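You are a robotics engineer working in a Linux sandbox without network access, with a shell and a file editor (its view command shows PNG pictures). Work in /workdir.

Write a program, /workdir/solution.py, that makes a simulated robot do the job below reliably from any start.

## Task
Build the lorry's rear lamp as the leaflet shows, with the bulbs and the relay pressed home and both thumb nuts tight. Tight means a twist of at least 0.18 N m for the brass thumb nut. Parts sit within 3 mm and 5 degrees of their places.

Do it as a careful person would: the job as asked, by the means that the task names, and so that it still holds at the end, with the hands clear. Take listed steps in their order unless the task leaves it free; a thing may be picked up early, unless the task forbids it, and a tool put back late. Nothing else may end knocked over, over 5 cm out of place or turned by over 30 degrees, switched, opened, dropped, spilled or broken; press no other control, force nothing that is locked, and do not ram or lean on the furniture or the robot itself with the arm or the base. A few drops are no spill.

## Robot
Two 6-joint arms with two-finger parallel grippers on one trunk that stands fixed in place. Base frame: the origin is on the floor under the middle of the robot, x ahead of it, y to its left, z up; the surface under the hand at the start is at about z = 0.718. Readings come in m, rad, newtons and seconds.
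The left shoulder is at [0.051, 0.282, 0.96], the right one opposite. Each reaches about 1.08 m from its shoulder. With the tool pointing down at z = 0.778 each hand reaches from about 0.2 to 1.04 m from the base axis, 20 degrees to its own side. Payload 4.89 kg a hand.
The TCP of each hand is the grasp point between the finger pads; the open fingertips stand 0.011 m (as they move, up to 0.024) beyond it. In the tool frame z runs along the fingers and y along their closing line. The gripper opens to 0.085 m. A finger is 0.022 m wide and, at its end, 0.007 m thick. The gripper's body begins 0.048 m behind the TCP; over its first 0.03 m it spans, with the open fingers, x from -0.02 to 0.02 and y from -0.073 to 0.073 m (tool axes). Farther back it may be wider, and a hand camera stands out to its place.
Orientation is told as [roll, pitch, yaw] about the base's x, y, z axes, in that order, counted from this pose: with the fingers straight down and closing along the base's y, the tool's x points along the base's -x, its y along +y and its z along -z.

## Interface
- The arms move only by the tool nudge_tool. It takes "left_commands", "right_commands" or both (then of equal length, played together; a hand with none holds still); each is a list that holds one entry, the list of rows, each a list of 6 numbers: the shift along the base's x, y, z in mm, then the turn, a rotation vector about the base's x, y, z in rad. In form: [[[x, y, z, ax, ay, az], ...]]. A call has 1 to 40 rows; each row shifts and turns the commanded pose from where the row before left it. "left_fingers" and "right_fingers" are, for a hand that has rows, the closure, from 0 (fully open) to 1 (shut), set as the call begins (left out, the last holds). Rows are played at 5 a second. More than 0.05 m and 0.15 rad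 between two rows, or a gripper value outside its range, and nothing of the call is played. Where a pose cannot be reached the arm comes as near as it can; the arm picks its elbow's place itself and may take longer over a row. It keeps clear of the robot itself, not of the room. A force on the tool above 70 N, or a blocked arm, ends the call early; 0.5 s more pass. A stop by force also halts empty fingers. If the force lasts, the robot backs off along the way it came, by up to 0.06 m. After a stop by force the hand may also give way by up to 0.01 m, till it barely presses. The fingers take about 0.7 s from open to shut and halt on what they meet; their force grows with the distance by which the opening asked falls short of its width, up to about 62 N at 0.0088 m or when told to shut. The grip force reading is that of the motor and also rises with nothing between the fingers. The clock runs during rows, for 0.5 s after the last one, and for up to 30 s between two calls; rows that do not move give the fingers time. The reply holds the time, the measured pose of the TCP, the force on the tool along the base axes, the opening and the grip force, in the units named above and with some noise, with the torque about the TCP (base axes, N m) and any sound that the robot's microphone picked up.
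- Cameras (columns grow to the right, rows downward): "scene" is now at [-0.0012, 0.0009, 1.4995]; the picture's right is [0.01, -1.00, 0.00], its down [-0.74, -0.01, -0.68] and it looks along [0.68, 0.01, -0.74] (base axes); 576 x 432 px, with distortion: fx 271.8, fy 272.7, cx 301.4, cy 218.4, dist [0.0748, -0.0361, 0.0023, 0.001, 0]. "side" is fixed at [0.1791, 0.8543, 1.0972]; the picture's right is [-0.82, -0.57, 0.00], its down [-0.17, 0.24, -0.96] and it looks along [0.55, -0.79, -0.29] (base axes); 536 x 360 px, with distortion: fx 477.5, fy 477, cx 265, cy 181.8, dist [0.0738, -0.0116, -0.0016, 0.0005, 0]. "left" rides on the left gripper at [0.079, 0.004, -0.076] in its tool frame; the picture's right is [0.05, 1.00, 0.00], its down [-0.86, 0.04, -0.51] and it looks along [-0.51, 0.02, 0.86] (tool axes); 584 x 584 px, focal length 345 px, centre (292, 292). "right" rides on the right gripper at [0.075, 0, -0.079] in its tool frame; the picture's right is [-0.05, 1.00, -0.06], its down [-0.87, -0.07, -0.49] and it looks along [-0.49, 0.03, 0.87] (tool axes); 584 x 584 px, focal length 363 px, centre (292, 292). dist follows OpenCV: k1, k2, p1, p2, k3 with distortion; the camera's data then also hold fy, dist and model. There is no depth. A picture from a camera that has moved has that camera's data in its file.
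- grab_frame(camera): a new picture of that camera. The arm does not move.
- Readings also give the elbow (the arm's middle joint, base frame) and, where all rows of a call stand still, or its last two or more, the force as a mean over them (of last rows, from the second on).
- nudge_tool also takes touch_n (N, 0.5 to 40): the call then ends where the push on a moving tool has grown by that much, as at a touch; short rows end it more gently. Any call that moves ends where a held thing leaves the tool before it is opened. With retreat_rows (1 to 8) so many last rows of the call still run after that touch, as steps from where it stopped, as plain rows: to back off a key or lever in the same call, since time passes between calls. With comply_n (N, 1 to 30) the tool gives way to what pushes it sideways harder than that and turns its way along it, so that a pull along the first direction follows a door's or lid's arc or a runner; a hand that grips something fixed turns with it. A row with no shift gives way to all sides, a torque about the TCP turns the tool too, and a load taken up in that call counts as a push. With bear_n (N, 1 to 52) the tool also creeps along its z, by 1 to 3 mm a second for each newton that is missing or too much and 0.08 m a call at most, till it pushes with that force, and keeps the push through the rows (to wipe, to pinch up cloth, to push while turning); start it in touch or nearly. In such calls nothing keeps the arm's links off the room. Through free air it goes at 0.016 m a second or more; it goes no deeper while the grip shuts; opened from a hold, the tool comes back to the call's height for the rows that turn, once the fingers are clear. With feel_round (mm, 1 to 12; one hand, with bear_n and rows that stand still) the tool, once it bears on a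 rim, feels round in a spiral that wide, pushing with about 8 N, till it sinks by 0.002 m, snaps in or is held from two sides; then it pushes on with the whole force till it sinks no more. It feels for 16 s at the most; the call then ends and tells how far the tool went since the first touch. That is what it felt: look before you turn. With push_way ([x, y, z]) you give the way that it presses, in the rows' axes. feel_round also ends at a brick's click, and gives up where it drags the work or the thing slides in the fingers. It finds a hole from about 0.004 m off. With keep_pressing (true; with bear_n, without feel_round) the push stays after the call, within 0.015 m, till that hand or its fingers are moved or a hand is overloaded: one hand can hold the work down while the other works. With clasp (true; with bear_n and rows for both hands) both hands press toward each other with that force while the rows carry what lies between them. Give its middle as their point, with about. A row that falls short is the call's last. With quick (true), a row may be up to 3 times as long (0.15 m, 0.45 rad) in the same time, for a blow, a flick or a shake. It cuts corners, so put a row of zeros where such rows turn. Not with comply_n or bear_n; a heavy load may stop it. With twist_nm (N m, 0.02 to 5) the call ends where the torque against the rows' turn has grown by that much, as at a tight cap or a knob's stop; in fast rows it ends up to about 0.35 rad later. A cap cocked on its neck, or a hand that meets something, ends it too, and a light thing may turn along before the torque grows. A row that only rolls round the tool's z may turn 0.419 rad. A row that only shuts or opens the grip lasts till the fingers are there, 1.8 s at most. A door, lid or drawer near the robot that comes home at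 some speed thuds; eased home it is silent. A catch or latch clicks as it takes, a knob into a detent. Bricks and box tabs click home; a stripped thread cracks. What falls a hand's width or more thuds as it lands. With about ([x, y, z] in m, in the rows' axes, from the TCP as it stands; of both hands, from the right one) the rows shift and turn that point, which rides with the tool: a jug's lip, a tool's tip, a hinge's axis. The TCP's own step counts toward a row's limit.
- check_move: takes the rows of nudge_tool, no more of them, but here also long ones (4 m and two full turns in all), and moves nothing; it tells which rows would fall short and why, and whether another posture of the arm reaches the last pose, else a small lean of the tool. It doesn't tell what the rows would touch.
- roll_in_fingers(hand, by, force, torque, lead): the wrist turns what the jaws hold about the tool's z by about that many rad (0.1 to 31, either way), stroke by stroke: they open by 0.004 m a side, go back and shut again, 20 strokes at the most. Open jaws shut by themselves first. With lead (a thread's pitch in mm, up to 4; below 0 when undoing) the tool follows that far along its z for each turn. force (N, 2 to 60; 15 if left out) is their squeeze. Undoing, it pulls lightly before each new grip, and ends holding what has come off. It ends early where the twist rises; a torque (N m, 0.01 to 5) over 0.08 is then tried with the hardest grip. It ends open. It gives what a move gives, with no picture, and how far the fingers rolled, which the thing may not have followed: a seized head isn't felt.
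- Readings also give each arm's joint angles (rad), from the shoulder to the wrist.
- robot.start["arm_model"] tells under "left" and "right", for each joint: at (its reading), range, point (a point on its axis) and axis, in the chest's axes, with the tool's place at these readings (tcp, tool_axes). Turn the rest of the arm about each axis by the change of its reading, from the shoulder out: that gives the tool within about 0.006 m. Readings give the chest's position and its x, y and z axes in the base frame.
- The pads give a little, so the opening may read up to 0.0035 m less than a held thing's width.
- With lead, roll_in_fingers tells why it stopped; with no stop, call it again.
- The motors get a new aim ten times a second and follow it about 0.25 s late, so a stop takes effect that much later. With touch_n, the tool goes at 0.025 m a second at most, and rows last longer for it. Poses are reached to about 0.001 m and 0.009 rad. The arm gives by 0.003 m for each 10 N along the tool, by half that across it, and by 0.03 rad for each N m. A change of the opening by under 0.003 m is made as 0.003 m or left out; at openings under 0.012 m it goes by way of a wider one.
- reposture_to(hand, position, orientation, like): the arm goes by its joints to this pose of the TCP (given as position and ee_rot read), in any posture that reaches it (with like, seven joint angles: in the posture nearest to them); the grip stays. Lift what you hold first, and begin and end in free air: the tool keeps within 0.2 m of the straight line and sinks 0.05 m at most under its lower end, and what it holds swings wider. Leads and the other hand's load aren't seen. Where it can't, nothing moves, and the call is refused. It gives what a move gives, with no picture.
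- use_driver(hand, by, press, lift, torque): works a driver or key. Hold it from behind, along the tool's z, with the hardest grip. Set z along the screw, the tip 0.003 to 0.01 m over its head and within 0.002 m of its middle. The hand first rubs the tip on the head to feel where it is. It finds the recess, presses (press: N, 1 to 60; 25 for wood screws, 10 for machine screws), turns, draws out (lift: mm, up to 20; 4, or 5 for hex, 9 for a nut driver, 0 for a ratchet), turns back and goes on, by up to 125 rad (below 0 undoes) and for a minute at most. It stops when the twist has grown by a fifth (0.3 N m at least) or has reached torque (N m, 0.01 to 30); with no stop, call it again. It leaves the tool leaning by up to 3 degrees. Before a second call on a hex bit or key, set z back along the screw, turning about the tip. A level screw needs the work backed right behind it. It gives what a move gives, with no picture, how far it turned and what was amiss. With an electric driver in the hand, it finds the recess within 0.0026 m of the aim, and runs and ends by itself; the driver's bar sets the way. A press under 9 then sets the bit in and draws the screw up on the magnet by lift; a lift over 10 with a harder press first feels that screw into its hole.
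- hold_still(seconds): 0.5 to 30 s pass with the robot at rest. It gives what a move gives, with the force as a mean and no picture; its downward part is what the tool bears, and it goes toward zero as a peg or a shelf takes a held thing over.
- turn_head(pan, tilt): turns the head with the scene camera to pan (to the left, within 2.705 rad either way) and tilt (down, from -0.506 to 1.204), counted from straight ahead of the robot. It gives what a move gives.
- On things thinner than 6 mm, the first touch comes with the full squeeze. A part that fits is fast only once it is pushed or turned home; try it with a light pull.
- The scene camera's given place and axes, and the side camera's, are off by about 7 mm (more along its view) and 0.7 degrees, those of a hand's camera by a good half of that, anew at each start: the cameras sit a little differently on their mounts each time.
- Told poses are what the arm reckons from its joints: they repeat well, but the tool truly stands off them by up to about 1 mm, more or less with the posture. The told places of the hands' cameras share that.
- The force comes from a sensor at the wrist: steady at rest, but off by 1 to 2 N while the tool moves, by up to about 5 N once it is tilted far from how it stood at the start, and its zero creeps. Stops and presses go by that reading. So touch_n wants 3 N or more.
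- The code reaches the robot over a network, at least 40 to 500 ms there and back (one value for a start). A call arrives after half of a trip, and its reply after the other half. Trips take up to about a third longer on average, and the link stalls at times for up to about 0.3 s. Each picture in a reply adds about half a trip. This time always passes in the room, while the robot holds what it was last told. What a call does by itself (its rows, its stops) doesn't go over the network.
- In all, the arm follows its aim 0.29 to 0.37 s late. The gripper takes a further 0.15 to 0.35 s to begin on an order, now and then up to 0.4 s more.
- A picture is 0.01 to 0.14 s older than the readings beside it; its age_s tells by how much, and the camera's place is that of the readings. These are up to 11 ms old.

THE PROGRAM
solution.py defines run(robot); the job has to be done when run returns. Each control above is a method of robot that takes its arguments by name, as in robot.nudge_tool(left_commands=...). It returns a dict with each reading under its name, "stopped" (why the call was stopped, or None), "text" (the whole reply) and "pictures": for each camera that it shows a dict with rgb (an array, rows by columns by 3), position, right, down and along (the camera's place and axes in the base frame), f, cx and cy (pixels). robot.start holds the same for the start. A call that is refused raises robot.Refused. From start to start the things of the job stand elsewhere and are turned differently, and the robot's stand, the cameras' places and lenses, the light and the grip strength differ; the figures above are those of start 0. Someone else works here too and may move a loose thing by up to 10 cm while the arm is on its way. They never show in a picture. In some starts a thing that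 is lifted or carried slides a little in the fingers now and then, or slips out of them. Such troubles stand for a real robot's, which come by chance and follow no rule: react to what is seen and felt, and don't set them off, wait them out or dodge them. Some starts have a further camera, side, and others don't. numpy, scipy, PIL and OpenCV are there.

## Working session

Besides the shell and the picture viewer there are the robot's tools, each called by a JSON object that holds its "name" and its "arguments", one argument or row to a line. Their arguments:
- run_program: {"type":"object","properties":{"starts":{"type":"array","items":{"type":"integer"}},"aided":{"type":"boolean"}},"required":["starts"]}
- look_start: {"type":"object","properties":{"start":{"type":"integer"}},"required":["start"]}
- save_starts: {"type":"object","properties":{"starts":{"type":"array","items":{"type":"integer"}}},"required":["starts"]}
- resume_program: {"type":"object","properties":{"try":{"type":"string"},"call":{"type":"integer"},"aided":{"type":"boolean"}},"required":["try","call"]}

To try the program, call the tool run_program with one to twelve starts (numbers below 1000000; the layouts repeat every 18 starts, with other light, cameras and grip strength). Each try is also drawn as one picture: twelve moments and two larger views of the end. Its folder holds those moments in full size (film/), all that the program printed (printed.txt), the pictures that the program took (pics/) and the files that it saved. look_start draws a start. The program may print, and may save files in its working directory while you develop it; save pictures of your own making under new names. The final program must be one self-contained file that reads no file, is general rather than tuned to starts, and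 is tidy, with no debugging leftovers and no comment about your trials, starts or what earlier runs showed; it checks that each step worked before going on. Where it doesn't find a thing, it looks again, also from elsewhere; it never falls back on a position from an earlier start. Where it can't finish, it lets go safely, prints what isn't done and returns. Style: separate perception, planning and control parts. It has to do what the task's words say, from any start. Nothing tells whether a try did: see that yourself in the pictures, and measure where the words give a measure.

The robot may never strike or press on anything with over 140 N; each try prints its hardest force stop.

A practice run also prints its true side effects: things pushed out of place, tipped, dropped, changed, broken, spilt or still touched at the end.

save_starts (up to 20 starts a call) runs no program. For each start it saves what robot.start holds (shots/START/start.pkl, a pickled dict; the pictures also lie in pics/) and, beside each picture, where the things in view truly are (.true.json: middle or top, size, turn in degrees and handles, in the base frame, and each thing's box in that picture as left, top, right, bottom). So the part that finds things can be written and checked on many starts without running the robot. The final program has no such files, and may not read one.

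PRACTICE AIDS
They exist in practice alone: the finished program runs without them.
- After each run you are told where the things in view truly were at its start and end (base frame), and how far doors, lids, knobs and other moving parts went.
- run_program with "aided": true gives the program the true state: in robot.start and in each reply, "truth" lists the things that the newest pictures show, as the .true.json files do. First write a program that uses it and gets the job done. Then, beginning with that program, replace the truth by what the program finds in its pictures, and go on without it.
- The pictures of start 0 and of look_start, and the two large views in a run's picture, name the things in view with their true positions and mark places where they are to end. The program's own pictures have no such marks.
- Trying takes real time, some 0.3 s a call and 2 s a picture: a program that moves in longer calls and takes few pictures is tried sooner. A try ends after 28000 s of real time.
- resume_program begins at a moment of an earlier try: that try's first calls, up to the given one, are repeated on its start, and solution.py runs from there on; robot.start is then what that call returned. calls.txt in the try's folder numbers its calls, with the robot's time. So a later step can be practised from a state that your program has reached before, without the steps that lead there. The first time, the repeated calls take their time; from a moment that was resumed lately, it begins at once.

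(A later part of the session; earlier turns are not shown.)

```bash
cd /workdir && cat src/*.py | cmp - solution.py && echo same && sed -n 1,520p solution.py
```

```text
same
"""Builds the lorry's rear lamp: reflectors, bulbs, lenses, bezel, thumb nuts, relay.

The file has five parts: geometry and the kit's shapes, perception, planning, control and the job.
Lengths are metres; the kit's drawings are in millimetres and are scaled to the kit as it is seen.
"""
import functools
import itertools
from collections import namedtuple

import cv2
import numpy as np
from scipy import ndimage, optimize
from scipy.spatial.transform import Rotation

MM = 0.001
DEG = np.pi / 180
EX, EY, EZ = np.eye(3)


# ======================================================================================
# Geometry
# ======================================================================================

def unit(v):
    return v / np.maximum(np.linalg.norm(v, axis=-1, keepdims=True), 1e-12)


def norm(v):
    return float(np.linalg.norm(v))


def cross(a, b):
    return np.array([a[1] * b[2] - a[2] * b[1], a[2] * b[0] - a[0] * b[2], a[0] * b[1] - a[1] * b[0]])


def flat(v):
    return np.asarray(v) * [1, 1, 0]


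def heading(angle):
    return np.array([np.cos(angle), np.sin(angle), 0.0])


def bearing(v):
    return float(np.arctan2(v[1], v[0]))


def wrap(angle):
    return (angle + np.pi) % (2 * np.pi) - np.pi


def turn(rotvec):
    return cv2.Rodrigues(np.asarray(rotvec, float))[0]


def rotvec_of(matrix):
    return Rotation.from_matrix(matrix).as_rotvec()


def angle_between(a, b):
    return float(np.arctan2(norm(cross(a, b)), np.dot(a, b)))


def swing(a, b):
    """The smallest rotation that takes direction a to direction b."""
    axis = cross(a, b)
    if norm(axis) < 1e-9:
        axis = cross(a, EX if abs(a[0]) < 0.9 else EY)
    return turn(unit(axis) * angle_between(a, b))


class Pose:
    """A place p and axes R (columns)."""

    def __init__(self, p=(0, 0, 0), R=np.eye(3)):
        self.p, self.R = np.array(p, float), np.array(R, float)

    x = property(lambda self: self.R[:, 0])
    y = property(lambda self: self.R[:, 1])
    z = property(lambda self: self.R[:, 2])

    def __matmul__(self, other):
        return Pose(self.p + self.R @ other.p, self.R @ other.R)

    def inverse(self):
        return Pose(-self.R.T @ self.p, self.R.T)

    def to_world(self, points):
        return np.asarray(points) @ self.R.T + self.p

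    def to_local(self, points):
        return (np.asarray(points) - self.p) @ self.R

    def shifted(self, by):
        return Pose(self.p + by, self.R)

    def turned(self, R, about=None):
        about = self.p if about is None else about
        return Pose(about + R @ (self.p - about), R @ self.R)


# ======================================================================================
# The kit and the hand as shapes
# ======================================================================================

def ring(radius, z, x=0.0, y=0.0, count=48):
    a = np.linspace(0, 2 * np.pi, count + 1)
    return np.column_stack([x + radius * np.cos(a), y + radius * np.sin(a), np.full(count + 1, float(z))])


def lathe(*profile):
    return np.vstack([ring(radius, z) for radius, z in profile])


def block(xs, ys, zs):
    return np.array(list(itertools.product(xs, ys, zs)), float)


def oblong(x, y, half_x, half_y, z):
    return np.array([(x + i * half_x, y + j * half_y, z) for i, j in ((-1, -1), (1, -1), (1, 1), (-1, 1), (-1, -1))])


def rounded_block(half_x, half_y, low, high, radius):
    ball = unit(block((-1, -0.4, 0, 0.4, 1), (-1, -0.4, 0, 0.4, 1), (-1, -0.4, 0, 0.4, 1)))
    core = np.array([half_x, half_y, (high - low) / 2]) - radius
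    return np.vstack([corner * core + radius * ball[(ball * corner >= 0).all(1)]
                      for corner in block((-1, 1), (-1, 1), (-1, 1))]) + EZ * (low + high) / 2


def inside_hull(hull, uv, margin):
    """Which pixels lie deeper than the margin inside a convex polygon."""
    sides = unit(np.roll(hull, -1, 0) - hull)
    inward = np.column_stack([-sides[:, 1], sides[:, 0]])
    return (uv @ inward.T - (hull * inward).sum(1)).min(1) > margin


class Shape:
    """Convex solids, which give a silhouette, and marks: edge lines that show from the side they face."""

    def __init__(self, size, solids=(), marks=(), middle=(0, 0, 0)):
        self.solids = [np.asarray(solid, float) * size for solid in solids]
        self.marks = [(np.asarray(line, float) * size, facing) for line, facing in marks]
        self.middle = np.array(middle, float) * size

    def edge_points(self, pose, view, spacing):
        """Points about `spacing` pixels apart on the edges, and the edges' directions, in the shape's axes."""
        eye = pose.to_local(view.eye.p)
        lines, hulls = [], []
        for solid in self.solids:
            uv = view.project(pose.to_world(solid))
            order = cv2.convexHull(uv.astype(np.float32), returnPoints=False)[:, 0]
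            hulls.append(uv[order])
            lines.append(solid[np.r_[order, order[0]]])
        lines += [line for line, facing in self.marks if unit(eye - line.mean(0)) @ facing > 0.12]
        points, directions = [np.zeros((0, 3))], [np.zeros((0, 3))]
        for index, line in enumerate(lines):
            uv = view.project(pose.to_world(line))
            length = np.r_[0, np.cumsum(np.minimum(np.linalg.norm(np.diff(uv, axis=0), axis=1), 900) + 1e-9)]
            at = np.interp(np.arange(spacing / 2, length[-1], spacing), length, np.arange(len(line)))
            piece = np.minimum(at.astype(int), len(line) - 2)
            along = line[piece + 1] - line[piece]
            here = line[piece] + along * (at - piece)[:, None]
            keep = np.full(len(here), True)
            if index < len(hulls) and len(hulls) > 1:
                pixels = view.project(pose.to_world(here))
                for hull in hulls[:index] + hulls[index + 1:]:
                    keep &= ~inside_hull(hull, pixels, 0.0)
            points.append(here[keep])
            directions.append(unit(along[keep]))
        return np.vstack(points), np.vstack(directions)


class Solid:
    """A box, or a cylinder along z, by the pose of its middle and its half sizes."""

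    def __init__(self, pose, half, is_round=False):
        self.pose, self.half, self.is_round = pose, np.array(half, float), is_round
        self.top = pose.p[2] + np.abs(pose.R[2]) @ self.half

    @classmethod
    def box(cls, extents, size=1.0):
        return cls(Pose(np.mean(extents, 1) * size), np.ptp(extents, axis=1) * size / 2)

    @classmethod
    def cylinder(cls, radius, heights, size, at=(0, 0)):
        return cls(Pose(np.r_[at, np.mean(heights)] * size), np.r_[radius, radius, np.ptp(heights) / 2] * size, True)

    def placed(self, frame, margin=0.0):
        return Solid(frame @ self.pose, self.half + margin, self.is_round)

    def corners(self):
        rim = ring(1, 0, count=12)[:-1] if self.is_round else block((-1, 1), (-1, 1), (0,))
        return self.pose.to_world(np.vstack([rim - EZ, rim + EZ]) * self.half)


class Obstacles:
    """Solids to keep clear of."""

    def __init__(self, solids):
        self.p, self.R = (np.array([getattr(solid.pose, key) for solid in solids]) for key in "pR")
        self.half, self.is_round, self.top = (np.array([getattr(solid, key) for solid in solids])
                                              for key in ("half", "is_round", "top"))

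    def distances(self, points, above=-np.inf):
        """Each point's distance from the nearest solid whose top is above that height; below zero inside one."""
        middle = points.mean(0)
        reach = np.linalg.norm(points - middle, axis=1).max()
        outside = np.abs(np.einsum("si,sij->sj", middle - self.p, self.R)) - self.half
        near = (np.linalg.norm(np.maximum(outside, 0), axis=1) < reach + 0.05) & (self.top > above)
        if not near.any():
            return np.full(len(points), 0.05)
        q, is_round = np.abs((points - self.p[near, None]) @ self.R[near]), self.is_round[near]
        q[is_round, :, 0], q[is_round, :, 1] = np.hypot(q[is_round, :, 0], q[is_round, :, 1]), 0
        q -= self.half[near, None]
        return (np.sqrt((np.maximum(q, 0) ** 2).sum(-1)) + np.minimum(q.max(-1), 0)).min(0)


OPEN = 0.085
TOOL_DOWN = np.diag([-1.0, 1.0, -1.0])


def fingertip(opening):
    """How far the fingertips stand beyond the TCP."""
    return np.sqrt(0.05715 ** 2 - (opening / 2 - 0.0056) ** 2) - 0.0332


def finger_sections(opening):
    """Cross-sections of one finger from its tip to the palm: z, half width, inner y, outer y in tool axes."""
    half, tip = opening / 2, fingertip(opening)
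    drawn = MM * np.array([(0, 11, 0, 7.5), (-8, 11, 0, 11), (-37, 11, 0, 14), (-39, 19.5, 0, 16), (-46, 19.5, -2, 32)])
    return np.vstack([drawn + [tip, 0, half, half], (-0.085, 0.0195, 0.008, 0.052 + half / 2)])


def hand_pieces(opening, margin=0.0012):
    """Convex pieces that cover the fingers and the palm, in tool axes."""
    slices = [block((-x - margin, x + margin), (inner - margin, outer + margin), (z + margin,))
              for z, x, inner, outer in finger_sections(opening)]
    fingers = [np.vstack(pair) * [1, side, 1] for pair in zip(slices, slices[1:]) for side in (1, -1)]
    return fingers + [block((-0.022, 0.022), (-0.05, 0.05), (-0.085, -0.055))]


SOCKETS = [(-80, 24), (0, 24), (80, 24)]
LENS_COLOURS = ["amber", "red", "white"]
STUDS = [(-146.5, 24), (146.5, 24)]
RELAY_SOCKET = (40, -42)
RACK_HOLES = [(-250, -35), (-250, 24), (-250, 83)]
POCKET = (340, 140)
TABLE = ((-1500, 1500), (-1500, 1500), (-100, -24))
BOARD = ((-390, 390), (-96, 204), (-100, -15))
RACK = ((-266.5, -233.5), (-52, 100), (-15, 1))
POCKET_BLOCK = ((320, 360), (120, 160), (-15, 0))
PLATE = ((-165, 165), (-66, 66), (-100, 0))
RIBS = [((x - 5, x + 5), (125, 185), (-15, -5)) for x in (-80, 80)]
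RELAY_BLOCK = ((22, 58), (-60, -24), (0, 8))
SOCKET_TOP, STUD_TOP, RELAY_SEAT = 19, 27, 8
GLOBE, BULB_TOP, RELAY_TOP, BLADES = 34, 47, 30, 11
LEAFLET_SLOPE = 60 * DEG


Grip = namedtuple("Grip", "pose width cost")


def grips_across(size, width, height, limits, pads, leans=(0, 12, 24, 35, 45, 55, 90, 135, 180), spins=(0,)):
    """Grips that close squarely across a part's axis at about this height, with the hand leaning off that axis.

    `pads` lists how far the fingertips reach past the axis and how far they are set aside towards the part's top.
    They stay within the limits of height. A grip's pose is that of the tool in the part's axes.
    """
    grips = []
    for spin, lean, (depth, aside) in itertools.product(spins, np.union1d(leans, np.negative(leans)) * DEG, pads):
        R = turn(EZ * spin * DEG) @ turn(EY * lean) @ TOOL_DOWN
        tip = EZ * height * size + R @ [aside if lean > 0 else -aside, 0, depth] * MM
        corner = 0.011 * abs(np.sin(lean))
        if np.cos(lean) > 0.1:
            tip[2] = max(tip[2], limits[0] * size + corner)
        elif np.cos(lean) < -0.1:
            tip[2] = min(tip[2], limits[1] * size - corner)
        cost = 0.15 * (pads[0][0] - depth) + 0.06 * abs(aside) + 0.5 * max(5 - abs(depth), 0) ** 2
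        grips.append(Grip(Pose(tip - R[:, 2] * fingertip(width * size), R), width * size, cost))
    return grips


def grips_aslant(size, width, height, slants):
    """Grips whose closing line slants toward a part's axis, for one that lies where no square grip has room."""
    turns = [turn(EZ * side * DEG) @ turn(EX * way * slant * DEG) @ turn(EY * lean * DEG)
             for side, way, slant, lean in itertools.product(range(0, 360, 90), (1, -1), slants, range(45, 136, 15))]
    return [Grip(Pose(EZ * height * size + R[:, 2] * (depth * MM - fingertip(width * size)), R), width * size, cost)
            for R in turns for depth, cost in ((8, 8.0), (0, 10.0))]


def grips_along(rest, size):
    """Grips from above and from end to end, for a bulb that lies against something."""
    grips = []
    for skew, aside in ((0, 0), (0, 4), (0, -4), (12, -4), (-12, 4), (24, -5), (-24, 5)):
        width = (14.2 + 33.5 * np.cos(skew * DEG) + 7 * abs(np.sin(skew * DEG))) * size
        over = rest.inverse() @ Pose(R=turn(EZ * (skew - 90) * DEG))
        place = (aside * MM, 13 * size - width / 2, 3 * MM + fingertip(width))
        grips += [Grip(over @ Pose(place, turn(EZ * spin) @ TOOL_DOWN), width, 1.5) for spin in (0, np.pi)]
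    return grips


class Kind:
    """One kind of part. Its origin is the middle of its foot, and z is its axis.

    `body` lists the solids that it fills. `tilts` are the angles between its axis and the vertical at which it
    rests on a level surface, the usual one first, and `yaws` are those at which it then looks different.
    A turn about its axis by `symmetry` degrees leaves it as it was.
    """

    def __init__(self, name, shape, body, grips, tilts, yaws=range(0, 360, 30), symmetry=15):
        self.name, self.shape, self.body, self.grips, self.tilts, self.yaws = name, shape, body, grips, tilts, yaws
        self.spins = [Pose(R=turn(EZ * spin * DEG)) for spin in range(0, 360, symmetry)]
        self.is_round = all(solid.is_round for solid in body)
        self.points = np.vstack([solid.corners() for solid in body])
        self.radius = np.linalg.norm(self.points - shape.middle, axis=1).max()
        self.height = self.points[:, 2].max()
        grid = block(*np.linspace(self.points.min(0), self.points.max(0), 15)[1::2].T)
        self.filling = grid[Obstacles(body).distances(grid) < 0]

    def middle(self, pose):
        return pose.to_world(self.shape.middle)

    def resting(self, R, floor=np.zeros(3)):
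        """The pose with these axes whose lowest point is on the floor and whose middle is over that point of it."""
        return Pose(floor - flat(R @ self.shape.middle) - EZ * (self.points @ R[2]).min(), R)

    def can_rest(self, pose):
        return np.isclose(angle_between(pose.z, EZ) / DEG, (0, *self.tilts), atol=1).any()

    def rests(self, tilts, yaws=None):
        return [self.resting(turn(EZ * yaw * DEG) @ turn(EY * tilt * DEG))
                for tilt in tilts for yaw in ([0] if self.is_round and tilt % 180 == 0 else yaws or self.yaws)]


class Kit:
    """The kit's shapes at one scale.

    The housing's origin is the middle of its plate's top, with x to the right and y away from the robot;
    the board with its racks is drawn as it lies under the housing at the start.
    """

    def __init__(self, scale):
        self.scale = scale
        self.mm = size = scale * MM

        def drums(*steps):
            return [Solid.cylinder(radius, heights, size) for radius, heights in steps]

        def faces(way, *rings):
            return [(ring(*circle), way * EZ) for circle in rings]

        self.housing = Shape(size, [rounded_block(165, 66, -15, 0.2, 2.4)],
                             faces(1, *[(8.25, SOCKET_TOP, *at) for at in SOCKETS])
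                             + [(oblong(*RELAY_SOCKET, 18, 18, RELAY_SEAT), EZ)])

        shape = Shape(size, [lathe((24.9, 0), (24.9, 24.6), (24.2, 25.8))],
                      faces(1, (23.4, 26)) + faces(0.135, (10.6, 1.5)) + faces(-1, (10.6, 0), (24.9, 0)), (0, 0, 20))
        grips = grips_across(size, 49.6, 16, (3, 23), [(10, 0), (6, 4)])
        self.reflector = Kind("reflector", shape, drums((25, (0, 26))), grips, (0, 180, 90))

        shape = Shape(size, [lathe((31.5, 0), (31.5, 3.5)), lathe((27.5, 3.5), (27.5, 52.2), (21.5, 55.6))],
                      faces(0.2, (10, 56.2), (20, 56.2)) + faces(-1, (25.5, 0), (31.5, 0)), (0, 0, 40))
        grips = grips_across(size, 55, 34, (8, 53), [(14, 0), (6, 4)])
        self.lens = Kind("lens", shape, drums((31.5, (0, 4)), (27.5, (4, 56))), grips, (0, 180, 94.5))

        shape = Shape(size, [lathe((13, 5), (13, 14.6)), lathe((9, 0), (9, 5.5))],
                      faces(1, (13, 14.6), (3, 14.8)) + faces(-1, (9, 0), (3, 0), (13, 5)), (0, 0, 10))
        grips = grips_across(size, 26, 10, (3.5, 12.5), [(6, 0), (6, 4), (6, -4)])
        self.nut = Kind("thumb nut", shape, drums((9, (0, 5)), (13, (5, 15))), grips, (0, 180, 90))

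        globe = lathe((7.5, 19), (11.5, 26.5), (13, GLOBE), (11.5, 41), (7, 45.5), (1, BULB_TOP))
        self.globe = Shape(size, [globe], middle=(0, 0, GLOBE))
        shape = Shape(size, [globe, lathe((5.5, 0), (7.5, 2), (7.5, 19.5))],
                      faces(99, (7.5, 19)) + faces(-99, (7.5, 19)), (0, 0, GLOBE))
        grips = grips_across(size, 25.2, GLOBE, (0, 99), [(8, 0), (8, 4), (7.5, -4), (6, -5), (4.5, 0), (3, 0)],
                             (0, 25, 35, 45, 55, 80, 100))
        grips += grips_across(size, 15, 7, (-9, 99), [(4.5, 0)], (55, 80, 100, 125))
        self.bulb = Kind("bulb", shape, drums((6.7, (0, BULB_TOP)), (11, (26, 41)), (12.4, (32, 36))), grips, (80, 172))
        self.bulb.grips += grips_along(self.bulb.rests(self.bulb.tilts)[0], size)

        cube = rounded_block(14, 14, 0, RELAY_TOP, 2)
        blades = [((x - dx, x + dx), (y - dy, y + dy), (-BLADES, 0))
                  for x, y, dx, dy in ((-7.5, 2, 0.5, 3.15), (7.5, 2, 0.5, 3.15), (0, -7.5, 3.15, 0.5))]
        self.blades = Shape(size, [block(*blade) for blade in blades])
        body = [Solid.box(box, size) for box in [((-14, 14), (-14, 14), (0, RELAY_TOP))] + blades]
        grips = grips_across(size, 28, 17, (3.5, 27), [(9, 0), (4, 0), (-4, 0)], spins=range(0, 360, 90))
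        grips += grips_across(size, 28, 17, (3.5, 27), [(7, 0)], (70, 110), range(0, 360, 90))
        grips += grips_aslant(size, RELAY_TOP + BLADES, (RELAY_TOP - BLADES) / 2, [90])
        grips += grips_aslant(size, 39, RELAY_TOP / 2, [35, 145])
        shape = Shape(size, [cube], middle=(0, 0, 15))
        self.relay = Kind("relay", shape, body, grips, (90, 180, 0), range(0, 90, 18), 360)

        tab = np.array([(114, -13.5, 10), (160, -13.5, 10), (160, 13.5, 10), (114, 13.5, 10)])
        marks = faces(1, *[(radius, 10, x) for x, _ in SOCKETS for radius in (28.8, 34.2)],
                      *[(4.4, 10, x) for x, _ in STUDS]) + [(tab, EZ), (tab * [-1, 1, 1], EZ)]
        body = [Solid.cylinder(36, (0, 10), size, (x, 0)) for x, _ in SOCKETS]
        body.append(Solid.box(((-160, 160), (-13.5, 13.5), (0, 10)), size))
        grips = grips_across(size, 72, 5, (-1, 10), [(6, 4), (3, 4)], (0, 10, 20, 30), range(-45, 46, 15))
        self.bezel = Kind("bezel", Shape(size, [], marks, (0, 0, 5)), body, grips, (0,), range(0, 180, 4), 180)


# ======================================================================================
# Perception: pictures and the fitting of shapes to their edges
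# ======================================================================================

def sample(image, uv):
    """Bilinear look-up at pixel places of any array shape; zero outside the image."""
    places = np.ascontiguousarray(uv, np.float32).reshape(-1, 2)
    count = len(places)
    places = np.pad(places, ((0, -count % 1024 or 1024 * (count == 0)), (0, 0)))
    values = cv2.remap(image, places.reshape(-1, 1024, 2), None, cv2.INTER_LINEAR)
    return values.reshape((-1,) + image.shape[2:])[:count].reshape(np.shape(uv)[:-1] + image.shape[2:])


def blur(image, sigma):
    return cv2.GaussianBlur(image, (0, 0), sigma) if sigma else image


def edge_field(rgb):
    """Sharp edges as (cos 2a, sin 2a) of their normal's angle a, near length 1 whatever their contrast."""
    r, g, b = np.moveaxis(rgb.astype(np.float32), 2, 0)
    xx = xy = yy = 0
    for channel in ((r + g + b) / 3, (r - b) / 2, (2 * g - r - b) / 4):
        band = blur(channel, 0.9) - 0.8 * blur(channel, 3.0)
        gx, gy = (cv2.Scharr(band, cv2.CV_32F, i, 1 - i) / 32 for i in (1, 0))
        grain = np.hypot(np.percentile(np.hypot(gx, gy)[:len(gx) // 2], 40), 0.15) ** 2
        xx, xy, yy = xx + gx * gx / grain, xy + gx * gy / grain, yy + gy * gy / grain
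    strength = (xx + yy).astype(np.float32)
    peak = cv2.dilate(strength, cv2.getStructuringElement(cv2.MORPH_ELLIPSE, (5, 5)))
    return (np.dstack([xx - yy, 2 * xy]) / (peak + 30)[..., None]).astype(np.float32)


class View:
    """One picture with its camera. `clear` is 1 where the hand's own fingers don't hide the room."""

    def __init__(self, picture, mount_error=Pose(), tool=None, opening=None):
        self.rgb = np.ascontiguousarray(picture["rgb"])
        axes = np.array([picture["right"], picture["down"], picture["along"]], float).T
        self.told = Pose(picture["position"], Rotation.from_matrix(axes).as_matrix())
        self.eye = self.told @ mount_error
        self.f = np.array([picture["f"], picture.get("fy", picture["f"])], float)
        self.centre = np.array([picture["cx"], picture["cy"]]) - 0.5
        self.distortion = picture.get("dist")
        self.tool, self.opening = tool, opening
        self.clear = np.zeros(self.rgb.shape[:2], np.uint8)
        self._edges = {}
        self.mask_hand()

    def mask_hand(self):
        self.clear[3:-3, 3:-3] = 1
        if self.tool is not None:
            for piece in hand_pieces(self.opening):
                self.hide(self.tool.to_world(piece))

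    def hide(self, points):
        """Leaves out the part of the picture that the hull of these points covers."""
        points = points[self.depth(points) > 0.01]
        if len(points) > 2:
            hull = cv2.convexHull(np.clip(self.project(points), -9000, 9000).round().astype(np.int32))
            cv2.fillConvexPoly(self.clear, hull, 0)

    def depth(self, points):
        return (points - self.eye.p) @ self.eye.z

    def project(self, points):
        q = self.eye.to_local(points)
        xy = q[..., :2] / np.maximum(q[..., 2:], 1e-4)
        if self.distortion is not None:
            r2 = np.minimum((xy * xy).sum(-1, keepdims=True), 2.5)
            xy = xy * (1 + self.distortion[0] * r2 + self.distortion[1] * r2 * r2)
        return xy * self.f + self.centre

    def sees(self, points):
        return sample(self.clear, self.project(points)) > 0

    def colours(self, points):
        return sample(self.rgb, self.project(points)).astype(np.float32)

    def edges(self, spread=0.0):
        if spread not in self._edges:
            self._edges[spread] = (blur(self.edges(), spread) * np.float32(np.hypot(1, spread)) if spread
                                   else edge_field(self.rgb))
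        return self._edges[spread]


class Outline:
    """The visible edges of a shape in one view: points in the room, their pixels and picture normals."""

    def __init__(self, shape, pose, view, spacing=2.5, whole=False):
        local, along = shape.edge_points(pose, view, spacing)
        points = pose.to_world(local)
        uv = view.project(points)
        tangent = unit(view.project(pose.to_world(local + 1e-4 * along)) - uv)
        keep = np.full(len(uv), True) if whole else sample(view.clear, uv) > 0
        self.view, self.share = view, keep.mean() if len(keep) else 0.0
        self.points, self.uv = points[keep], uv[keep]
        self.normal = tangent[keep][:, ::-1] * [1, -1]
        nx, ny = self.normal.T
        self.code = np.stack([nx * nx - ny * ny, 2 * nx * ny], -1).astype(np.float32)

    def evidence(self, uv, spread=0.0):
        return (sample(self.view.edges(spread), uv) * self.code).sum(-1)

    def support(self, evidence):
        """The mean evidence in the direction of edge that has the least, so that stripes don't pass for a part."""
        weights = np.exp(2 * self.code @ ring(1, 0, count=6)[:-1, :2].T).astype(np.float32)
        return (evidence @ (weights / weights.sum(0))).min(-1)

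    def pull(self):
        """Pixels along the normal for each metre that a point moves along the base axes."""
        eye = self.view.eye
        q = eye.to_local(self.points)
        n = self.normal * self.view.f
        return np.column_stack([n, -(n * q[:, :2]).sum(1) / q[:, 2]]) / q[:, 2:] @ eye.R.T


def match(shape, pose, views):
    """How well the pictures' edges bear the shape out, from about 0 to 1."""
    lines = [line for line in (Outline(shape, pose, view) for view in views) if line.share > 0.25]
    if not lines:
```

```bash
cd /workdir && sed -n 521,1000p solution.py
```

```text
        return 0.0
    scores = [line.support(line.evidence(line.uv)) for line in lines]
    return float(np.average(scores, weights=[line.share for line in lines]))


def explained(shape, pose, views):
    """How much of the pictures' edges the shape accounts for."""
    return sum((line.evidence(line.uv) - 0.15).sum() for line in (Outline(shape, pose, view) for view in views))


def scan(shape, pose, views, shifts, spread=1.0, spacing=5.0):
    """The match for each of many small shifts of the pose."""
    total, weight = np.zeros(len(shifts)), np.full(len(shifts), 0.2)
    for view in views:
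        line = Outline(shape, pose, view, spacing, whole=True)
        if len(line.uv):
            slopes = np.array([view.project(line.points + MM * axis) - line.uv for axis in np.eye(3)]) / MM
            uv = (shifts.astype(np.float32) @ slopes.reshape(3, -1).astype(np.float32)).reshape(len(shifts), -1, 2)
            uv += line.uv.astype(np.float32)
            seen = sample(view.clear, uv)
            total += line.support(line.evidence(uv, spread) * seen)
            weight += seen.mean(1)
    return total / weight


def freedoms(shifts=(), turns=()):
    """Ways in which a fit may move a pose; each vector's length is how far it is expected to."""
    return np.array([np.r_[v, 0, 0, 0] for v in shifts] + [np.r_[0, 0, 0, v] for v in turns], float).T


def solve_on_edges(lines, jacobian, state, window):
    """One robust step for unknowns with unit priors: each outline point goes to its likeliest edge."""
    offsets = np.arange(-2.5 * window - 1, 2.5 * window + 1.1, 1.0)
    profile = np.hstack([line.evidence(line.uv + offsets[:, None, None] * line.normal) for line in lines]).T
    before, here, after = profile[:, :-2], profile[:, 1:-1], profile[:, 2:]
    height = np.where((here >= before) & (here > after) & (here > 0.1), here, 0)
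    place = offsets[1:-1] + np.clip(0.5 * (after - before) / np.maximum(2 * here - before - after, 1e-6), -0.5, 0.5)
    rows, step = np.arange(len(profile)), np.zeros(len(state))
    for width in window * np.array([1.0, 0.8, 0.6, 0.5]):
        miss = place - (jacobian @ step)[:, None]
        liking = height / (1 + (miss / width) ** 2)
        best = liking.argmax(1)
        weighted = jacobian.T * liking[rows, best] ** 2 / (1 + window ** 2)
        step = np.linalg.solve(weighted @ jacobian + np.eye(len(state)), weighted @ place[rows, best] - state)
    return step


def fit(shape, pose, views, free, windows=(3.0, 2.0, 1.3, 1.0), about=None):
    """Moves the pose within its freedoms until the outline lies on the edges. Gives the pose and its match."""
    start, state = pose, np.zeros(free.shape[1])
    about = pose.to_world(shape.middle) if about is None else about
    for window in windows:
        lines = [line for line in (Outline(shape, pose, view) for view in views) if len(line.uv) > 8]
        if not lines:
            return pose, 0.0
        pulls, points = np.vstack([line.pull() for line in lines]), np.vstack([line.points for line in lines])
        jacobian = np.hstack([pulls, np.cross(points - about - (free @ state)[:3], pulls)]) @ free
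        state = state + solve_on_edges(lines, jacobian, state, window)
        twist = free @ state
        pose = start.turned(turn(twist[3:]), about).shifted(twist[:3])
    return pose, match(shape, pose, views)


def lattice(*reaches):
    """All sums of steps along the given (direction, reach, step) triples."""
    total = np.zeros((1, 3))
    for way, reach, step in reaches:
        steps = np.outer(np.arange(-int(reach / step), int(reach / step) + 1) * step, way)
        total = (total[:, None] + steps[None]).reshape(-1, 3)
    return total


def likeliest(shape, guesses, views, shifts, spread=1.0, spacing=5.0):
    """Each guess at its best shift, the best match first."""
    scans = [(scan(shape, guess, views, shifts, spread, spacing), guess) for guess in guesses]
    scans.sort(key=lambda found: -found[0].max())
    return [guess.shifted(shifts[scores.argmax()]) for scores, guess in scans]


def search(shape, guesses, views, shifts, free, spread=1.0, spacing=5.0):
    """Scans round each guess, fits the best few and gives the best pose with its match."""
    fits = [fit(shape, pose, views, free(pose) if callable(free) else free)
            for pose in likeliest(shape, guesses, views, shifts, spread, spacing)[:3]]
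    return max(fits, key=lambda found: found[1])


# ======================================================================================
# Perception: the housing, and the hand cameras' true mounts
# ======================================================================================

def floor_grid(frame, xs, ys, step):
    """Points of a level grid in a frame, as an image with the frame's y along its rows."""
    x, y = np.meshgrid(np.arange(*xs, step), np.arange(*ys, step))
    return frame.to_world(np.stack([x, y, np.zeros_like(x)], -1))


def spot_housing(view, height):
    """The dark housing on its wooden board in a wide picture: a rough pose and how well it matches."""
    step, best = 0.004, (None, -1.0)
    local = floor_grid(Pose(), (-0.42, 0.42), (-0.14, 0.2), step) / (0.97 * MM)

    def within(box):
        return ((local[..., :2] > [box[0][0], box[1][0]]) & (local[..., :2] < [box[0][1], box[1][1]])).all(-1)

    pattern = np.dstack([within(BOARD) & ~within(PLATE), ~within(PLATE)]).astype(np.float32)
    for yaw in np.arange(-120, -59, 1.5) * DEG:
        frame = Pose((0.7, 0, height), turn(EZ * yaw))
        grid = floor_grid(frame, (-0.8, 0.8), (-0.45, 0.5), step)
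        red, green, blue = np.moveaxis(np.log(view.colours(grid) + 25), 2, 0)
        warm = np.clip(2 * (red - blue - np.median(red - blue)), 0, 1)
        light = np.clip(1 + 2 * (green - np.median(green)), 0, 1)
        scores = cv2.matchTemplate(np.dstack([warm, light]), pattern, cv2.TM_CCOEFF_NORMED)
        _, score, _, (column, row) = cv2.minMaxLoc(scores)
        if score > best[1]:
            best = Pose(grid[row, column] + frame.R @ [0.42, 0.14, 0], frame.R), score
    return best


def housing_in(view, kit, guess, reach):
    """The housing as one picture alone shows it."""
    ray = unit(guess.p - view.eye.p)
    guesses = [guess.turned(turn(EZ * yaw * DEG)).shifted(ray * depth * MM)
               for yaw in (-3, -1.5, 0, 1.5, 3) for depth in range(-30, 31, 6)]
    shifts = lattice((guess.x, reach, 2.5 * MM), (guess.y, reach, 2.5 * MM))
    pose, _ = search(kit.housing, guesses, [view], shifts, freedoms(0.02 * np.eye(3), 0.03 * np.eye(3)),
                     spread=2.5, spacing=12)
    return fit(kit.housing, pose, [view], freedoms(0.02 * np.eye(3), 0.03 * np.eye(3)))


def calibrate(views, guess):
    """Finds the one camera mount, housing pose and kit scale that explain all pictures of the housing.

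    Gives the mount's error, the pose, the scale and each picture's match.
    """
    kit = Kit(0.97)
    sigma = np.r_[[0.01] * 3, [0.02] * 3, [0.1] * 3, 0.2, 0.1]

    def unpack(state):
        v = state * sigma
        return Pose(v[:3], turn(v[3:6])), guess.turned(turn(EZ * v[9])).shifted(v[6:9]), kit.scale * (1 + v[10])

    def misses(state, lines, drawn):
        mount, pose, scale = unpack(state)
        for view in views:
            view.eye = view.told @ mount
        return np.concatenate([((line.view.project(pose.to_world(points * scale)) - line.uv) * line.normal).sum(1)
                               for line, points in zip(lines, drawn)])

    alone = [(view, *housing_in(view, kit, guess, 0.04)) for view in views]
    alone = [(Outline(kit.housing, pose, view, 10), pose) for view, pose, score in alone if score > 0.4]
    if len(alone) < 4:
        return Pose(), guess, kit.scale, np.zeros(len(views))
    drawn = [pose.to_local(line.points) / kit.scale for line, pose in alone]
    state = np.zeros(len(sigma))
    for loss in ("soft_l1", "cauchy"):
        state = optimize.least_squares(misses, state, args=([line for line, _ in alone], drawn), loss=loss).x
    for window in (3.0, 2.0, 1.3, 1.0, None):
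        mount, pose, scale = unpack(state)
        shape = Kit(scale).housing
        for view in views:
            view.eye = view.told @ mount
            view.mask_hand()
        if window:
            lines = [Outline(shape, pose, view) for view in views]
            drawn = [pose.to_local(line.points) / scale for line in lines]
            jacobian = np.column_stack([misses(state + 1e-4 * way, lines, drawn) / 1e-4 for way in np.eye(len(state))])
            state = state + solve_on_edges(lines, jacobian, state, window)
    return mount, pose, scale, np.array([match(shape, pose, [view]) for view in views])


class Place:
    """Where a part comes to rest. The other figures are heights above that pose.

    The part enters its seat at `rim`, is safely in below `inside`, is let go at `release` and is fast at `home`.
    The bezel meets a second rim at `ledge`.
    """

    def __init__(self, pose, rim=0.01, inside=0.05, release=0.0, home=0.0, ledge=None):
        self.pose, self.rim, self.inside, self.release, self.home, self.ledge = pose, rim, inside, release, home, ledge

    def at(self, height):
        return self.pose.shifted(EZ * height)


class Site:
    """The table as far as it is known: the board, the housing on it, the things round them and the kit's parts."""

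    def __init__(self, frame, kit):
        self.frame, self.housing, self.kit = frame, frame, kit
        self.parts = [Part(kit.bezel), *(Part(kit.lens, colour) for colour in LENS_COLOURS), Part(kit.relay, "blue"),
                      *map(Part, [kit.reflector] * 3 + [kit.nut] * 2 + [kit.bulb] * 3)]
        behind_board = self.at(0, BOARD[1][1], TABLE[2][1]) @ Pose(R=turn(EX * LEAFLET_SLOPE))
        self.leaflet, self.cloth = Solid.box(((-280, 280), (0, 330), (-200, 0)), MM).placed(behind_board), []
        self.bench = [Solid.box(box, kit.mm).placed(frame) for box in [TABLE, BOARD, RACK, POCKET_BLOCK] + RIBS]
        self.body = ([Solid.box(box, kit.mm) for box in (PLATE, RELAY_BLOCK)]
                     + [Solid.cylinder(10.4, (0, SOCKET_TOP), kit.mm, at) for at in SOCKETS]
                     + [Solid.cylinder(3, (0, STUD_TOP), kit.mm, at) for at in STUDS])

        def seats(spots, rest, **heights):
            return [Place(self.at(*spot, rest), **{name: (z - rest) * kit.mm for name, z in heights.items()})
                    for spot in spots]

        self.seats = {kit.reflector: seats(SOCKETS, 0, rim=SOCKET_TOP, inside=11),
                      kit.bulb: seats(SOCKETS, 2.5, rim=SOCKET_TOP, inside=7.5, release=10, home=0.5),
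                      kit.lens: seats(SOCKETS, 0, rim=26, inside=16),
                      kit.bezel: seats(SOCKETS[1:2], 4, rim=56, ledge=STUD_TOP, inside=9),
                      kit.nut: seats(STUDS, 20.7, rim=STUD_TOP, inside=24.5, home=14),
                      kit.relay: seats([RELAY_SOCKET], 15.5, rim=RELAY_SEAT + BLADES, inside=17.6, home=8.5)}
        self.holders = {kit.bulb: [self.at(*hole, -12) for hole in RACK_HOLES], kit.relay: [self.at(*POCKET)]}
        self.cradle = self.at(0, np.mean(RIBS[0][1]), RIBS[0][2][1])

    others = property(lambda self: [self.leaflet] + self.cloth)

    def move_housing(self, pose):
        """Notes the housing's new pose, and moves its seats and what is in them along."""
        motion, self.housing = pose @ self.housing.inverse(), pose
        for thing in itertools.chain(*self.seats.values(), (part for part in self.parts if part.seated)):
            thing.pose = motion @ thing.pose

    def sockets(self, kind):
        """The poses at which something holds a part of this kind upright."""
        seated = [seat.at(height) for seat in self.seats[kind] for height in {0, seat.home}]
        return self.holders.get(kind, []) + seated

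    def at(self, x, y, z=0):
        """The pose at these millimetres of the kit's drawing."""
        return Pose(self.frame.to_world(np.r_[x, y, z] * self.kit.mm), self.frame.R)

    def floor(self, points):
        """The points of the table, the board or the housing's plate that lie under these."""
        height = self.at(0, 0, TABLE[2][1]).p[2]
        for frame, (xs, ys, zs) in ((self.frame, BOARD), (self.housing, PLATE)):
            q = frame.to_local(points)[..., :2] / self.kit.mm
            over = ((q > (xs[0], ys[0])) & (q < (xs[1], ys[1]))).all(-1)
            height = np.where(over, frame.p[2] + zs[1] * self.kit.mm, height)
        return flat(points) + height[..., None] * EZ

    def ground(self):
        return Obstacles(self.bench[:2] + [self.body[0].placed(self.housing)])

    def obstacles(self, without=None):
        return Obstacles(self.bench + self.others + [solid.placed(self.housing) for solid in self.body]
                         + [solid for part in self.parts if part is not without for solid in part.solids()])

    def skyline(self):
        """Obstacles that hold wherever the loose parts are."""
        return Obstacles(self.others + [Solid.box((*TABLE[:2], (-100, 56)), self.kit.mm).placed(self.frame)])


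def housing_near(site, views, reach):
    """The housing's pose if the pictures show it within about this reach of where it last was, or else None."""
    for view, part in itertools.product(views, site.parts):
        for solid in part.solids() if part.seated else ():
            view.hide(solid.corners())
    pose, free = site.housing, freedoms([0.005 * EX, 0.005 * EY], [0.03 * EZ])
    for span, step, spread in ((reach, 0.003, 2.5), (0.006, 0.001, 1.0)):
        guesses = [pose.turned(turn(yaw)) for yaw in lattice((EZ, 4 * span, 8 * step))]
        shifts = lattice((EX, span, step), (EY, span, step))
        pose, score = search(site.kit.housing, guesses, views, shifts, free, spread, 5 * spread)
    return pose if score > 0.45 else None


def find_leaflet(site, views):
    """The leaflet on its stand behind the board, as a solid."""
    sheet = Shape(MM, [], [(oblong(0, 150, 210, 150, 0), EZ)], (0, 100, 0))
    foot = site.at(0, BOARD[1][1] + 30)
    guesses = [foot @ Pose(R=turn(EZ * yaw * DEG) @ turn(EX * LEAFLET_SLOPE)) for yaw in range(-8, 9)]
    free = freedoms([0.01 * EX, 0.01 * EY], [0.02 * EZ])
    pose, _ = search(sheet, guesses, views, lattice((foot.x, 0.08, 0.004), (foot.y, 0.04, 0.003)), free, 2.0, 15)
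    return Solid.box(((-215, 215), (-10, 310), (-200, 5)), MM).placed(pose)


def find_cloth(site, view):
    """The teal cloth that lies beside the board, as slices: low ones to its hem and high ones within."""
    step = 0.012
    grid = floor_grid(site.at(0, 0, TABLE[2][1]), (-0.8, 0.8), (-0.35, 0.35), step)
    red, green, blue = np.moveaxis(np.log(view.colours(grid + 0.015 * EZ) + 10), 2, 0)
    teal = (green - red - np.median(green - red) > 0.25) & (np.abs(green - blue - np.median(green - blue)) < 0.25)
    inward = ndimage.distance_transform_edt(ndimage.binary_opening(ndimage.binary_closing(teal), iterations=2))
    solids = []
    for inset, height in ((0, 0.025), (2, 0.065)):
        for row, columns in ndimage.find_objects(ndimage.label(inward > inset, [[0] * 3, [1] * 3, [0] * 3])[0]):
            cells = grid[row, columns][0]
            solids.append(Solid(Pose(cells.mean(0), site.frame.R), (len(cells) * step / 2, step / 2, height)))
    return solids


# ======================================================================================
# Perception: the loose parts
# ======================================================================================

CONVINCING = {"reflector": 0.19, "bulb": 0.16, "lens": 0.25, "bezel": 0.25, "thumb nut": 0.22, "relay": 0.2}


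class Part:
    """One part of the kit: its kind, its colour if that matters, and its pose (None while that isn't known)."""

    def __init__(self, kind, colour=None):
        self.kind, self.colour = kind, colour
        self.pose, self.seated = None, False

    middle = property(lambda self: self.kind.middle(self.pose))

    def solids(self):
        return [solid.placed(self.pose, 0 if self.seated else MM) for solid in self.kind.body] if self.pose else []

    def is_in(self, seat):
        skews = [norm(rotvec_of(self.pose.R.T @ (seat.pose @ spin).R)) for spin in self.kind.spins]
        skew = angle_between(self.pose.z, EZ) if self.kind.is_round else min(skews)
        off = self.middle - self.kind.middle(seat.pose)
        return norm(flat(off)) < 3 * MM and seat.home - 2.5 * MM < off[2] < 3 * MM and skew < 5 * DEG


def best_views(views, point, radius, count, obstacles=None):
    """Those views that show this point and what lies round it, the nearest and steepest first."""
    def shows(view):
        if view.depth(point) < 0.05 or not view.sees(point):
            return False
        sight = point + np.arange(0.012, 0.16, 0.008)[:, None] * unit(view.eye.p - point)
        return obstacles is None or obstacles.distances(sight).min() > 0

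    def merit(view):
        way = view.eye.p - point
        return view.sees(point + ring(radius, 0, count=12)).mean() ** 2 * unit(way)[2] / norm(way)

    return list(itertools.islice(filter(shows, sorted(views, key=merit, reverse=True)), count))


def mask_lenses(site, part, view):
    """Leaves the fitted lenses out of a view, as far as they stand taller than this part."""
    top = part.pose.to_world(part.kind.points)[:, 2].max()
    for lens in site.parts:
        if lens.seated and lens.kind is site.kit.lens and top < lens.pose.p[2] + lens.kind.height:
            view.hide(np.maximum(lens.solids()[-1].corners(), (-np.inf, -np.inf, top)))
    return view


def colour_at(point, reach, views):
    """The name of the colour that the pictures show round this point."""
    points = point + lattice(*[(axis, reach, 0.45 * reach) for axis in (EX, EY, EZ)])
    pixels = np.vstack([view.colours(points)[view.sees(points)] for view in views] + [np.zeros((1, 3))])
    hue, saturation, _ = cv2.cvtColor(np.float32([[np.median(pixels, axis=0)]]), cv2.COLOR_RGB2HSV)[0, 0]
    if 190 < hue < 270 and saturation > 0.25:
        return "blue"
    if saturation < 0.48:
        return "white"
    return "amber" if 14 < hue < 70 else "other" if 70 <= hue < 330 else "red"


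def has_colour(kit, part, pose, views):
    """Whether a part at this pose shows its own colour. A nut is brass on its top or its flank; a bulb's cap is not."""
    if part.kind not in (kit.nut, kit.bulb):
        return part.colour in (None, colour_at(part.kind.middle(pose), 0.007, views))
    middle = kit.nut.middle(pose)
    on_top = any(colour_at(middle, 0.005, [view]) == "amber" for view in views)
    flanks = [(middle + 13 * kit.mm * unit(flat(view.eye.p - middle)), view) for view in views]
    on_flank = any(colour_at(flank, 0.002, [view]) == "amber" for flank, view in flanks)
    return on_top or on_flank if part.kind is kit.nut else not on_top


def along_stripes(kit, pose, views, turns):
    """Turns a bulb about its globe until its axis runs along the streaks of light on its cap."""
    across, up = np.meshgrid(np.arange(-6.5, 6.6, 0.25), np.arange(4, 16.1, 0.25))
    turns, start, state = np.array(turns).T, pose, np.zeros(len(turns))
    for _ in range(3):
        normal, right = np.eye(len(state)), -state
        for view in views:
            front = unit(np.cross(pose.z, np.cross(view.eye.p - pose.p, pose.z)))
            side = np.cross(front, pose.z)
            points = pose.p + kit.mm * np.dstack([across, np.sqrt(7.6 ** 2 - across ** 2), up]) @ [side, front, pose.z]
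            if view.sees(points).all() and abs(unit(view.eye.p - pose.p) @ pose.z) < 0.8:
                rise, slope = (g[3:-3, 3:-3] for g in np.gradient(blur(view.colours(points).mean(2), 1.5)))
                skew = -(rise * slope).sum() / ((slope * slope).sum() + 1)
                weight = min(60 * (slope * slope).sum() / (((rise + skew * slope) ** 2).sum() + 1), 4000)
                effect = front @ turns
                normal, right = normal + weight * np.outer(effect, effect), right + weight * skew * effect
        state = state + np.linalg.solve(normal, right)
        pose = start.turned(turn(turns @ state), kit.bulb.middle(start))
    return pose


def tumbling(kind, pose):
    """The axes about which a part's turning shows."""
    return [pose.x, pose.y] if kind.is_round else [pose.x, pose.y, pose.z]


def loose(kind, pose):
    return freedoms(0.004 * np.eye(3), [0.15 * axis for axis in tumbling(kind, pose)])


def plausibility(site, kind, pose):
    """From 1 down to 0 as a part at this pose would be sunk into the bench, or be where another thing is."""
    rivals = [part for part in site.parts if (part.seated if part.kind is kind else not part.seated)]
    taken = Obstacles([site.leaflet] + [solid for part in rivals for solid in part.solids()])
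    overlap = (taken.distances(pose.to_world(kind.filling)) < -MM).mean()
    sunk = -site.ground().distances(pose.to_world(kind.points[kind.points[:, 2] > -MM])).min()
    return np.interp(sunk / MM, (1.5, 3.5, 6), (1, 0.4, 0)) if overlap < 0.12 else 0.0


def fit_part(kit, kind, pose, views, shifts, turns):
    pose, score = fit(kind.shape, pose, views, freedoms(shifts, turns))
    if kind is kit.bulb and len(turns):
        pose, _ = fit(kit.globe, along_stripes(kit, pose, views, turns), views, freedoms(shifts), (2.0, 1.3, 1.0))
    return pose, score


def refine(site, kind, pose, views):
    """Fits a part from a near guess; where it is all but flat on the surface or in a socket, it is taken to be so."""
    kit = site.kit
    pose, score = fit_part(kit, kind, pose, views, 0.005 * np.eye(3), [0.15 * axis for axis in tumbling(kind, pose)])
    middle = kind.middle(pose)
    if kind.is_round:
        tilt = min(kind.tilts, key=lambda t: abs(t * DEG - angle_between(pose.z, EZ))) * DEG
        onto = swing(pose.z, heading(bearing(pose.z)) * np.sin(tilt) + EZ * np.cos(tilt))
    else:
        onto = swing(max(np.vstack([pose.R.T, -pose.R.T]), key=lambda axis: axis[2]), EZ)
    tidy = [Pose(socket.p, swing(pose.z, EZ) @ pose.R) for socket in site.sockets(kind) if pose.z[2] > 0.8]
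    if norm(rotvec_of(onto)) < (10 if kind is kit.bulb else 25) * DEG:
        tidy.append(kind.resting(onto @ pose.R, site.floor(middle)))
    for level in tidy:
        if norm(kind.middle(level) - middle) < 6 * MM:
            turns = [] if kind.is_round and abs(level.z[2]) > 0.99 else [0.15 * EZ]
            level, level_score = fit_part(kit, kind, level, views, [0.004 * EX, 0.004 * EY], turns)
            if level_score > (0.6 if kind is kit.bulb else 0.82) * score:
                return level, level_score
    return pose, score


def blades_seen(kit, pose, view):
    """The evidence for the relay's blades, as far as its case doesn't hide them."""
    line = Outline(kit.blades, pose, view)
    case = cv2.convexHull(view.project(pose.to_world(kit.relay.shape.solids[0])).astype(np.float32))[:, 0]
    hidden = inside_hull(case, line.uv, -3) & (pose.to_local(view.eye.p)[2] > 0)
    return (line.evidence(line.uv, 1.0) - 0.15)[~hidden & (pose.to_local(line.points)[:, 2] < -MM)].sum()


def label_seen(kit, pose, view):
    """The evidence for the short and the long line of print on the relay's top."""
    top = floor_grid(Pose(EZ * RELAY_TOP), (-12, 12.1), (-8, 8.1), 0.5)
    x, y, points = top[..., 0], top[..., 1], pose.to_world(top * kit.mm)
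    if unit(view.eye.p - points[0, 0]) @ pose.z < 0.35 or not view.sees(points).all():
        return 0.0
    lines = np.float32((np.abs(np.abs(y) - 2.5) < 1.6) & (np.abs(x) < np.where(y > 0, 4.5, 10)))
    red = view.colours(points)[..., 0]
    likeness = cv2.matchTemplate(blur(red, 1.5), blur(lines, 1.5)[3:-3, 3:-3], cv2.TM_CCOEFF_NORMED)
    return 100 * (max(likeness.max(), 0.4) - 0.6)


def right_way_round(site, pose, views):
    """Turns the relay's all but cubic case the way that its blades and label show. Gives its pose and match."""
    kit = site.kit

    def merit(at):
        points = at.to_world(kit.relay.points)
        sunk = max(0, (site.floor(points) - points)[:, 2].max() / MM - 3)
        seen = sum(blades_seen(kit, at, view) + label_seen(kit, at, view) for view in views)
        return seen - 5 * sunk - norm(at.R - pose.R)

    ways = [pose.turned(pose.R @ way @ pose.R.T, kit.relay.middle(pose))
            for way in Rotation.create_group("O").as_matrix()]
    return max((refine(site, kit.relay, way, views) for way in ways), key=lambda found: merit(found[0]))


def pin_down(site, kind, guess, views):
    """Fits a part from a rough guess, also where it leans on an edge. Gives its pose and match."""
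    about, starts = kind.middle(guess), [guess]
    leans = [heading(angle) * 14 * DEG for angle in np.arange(8) * np.pi / 4]
    if kind is site.kit.bulb:
        leans = [EZ * yaw * DEG for yaw in range(20, 360, 20)]
        starts.append(guess.turned(turn(cross(EZ, guess.z) * 18 * DEG), about))
    elif kind is site.kit.bezel:
        leans = lattice((EZ, 2.5 * DEG, 1.2 * DEG), (guess.y, 10 * DEG, 3.2 * DEG))
        starts = [guess.shifted(guess.x * x * site.kit.mm) for x, _ in SOCKETS]
    guesses = starts + [start.turned(turn(lean), about) for start in starts for lean in leans]
    ray = unit(views[0].eye.p - about)
    shifts = lattice((EX, 4.6 * MM, 1.5 * MM), (EY, 4.6 * MM, 1.5 * MM), (ray, 0.0121, 0.003))
    pose, _ = search(kind.shape, guesses, views, shifts, functools.partial(loose, kind))
    return refine(site, kind, pose, views)
```

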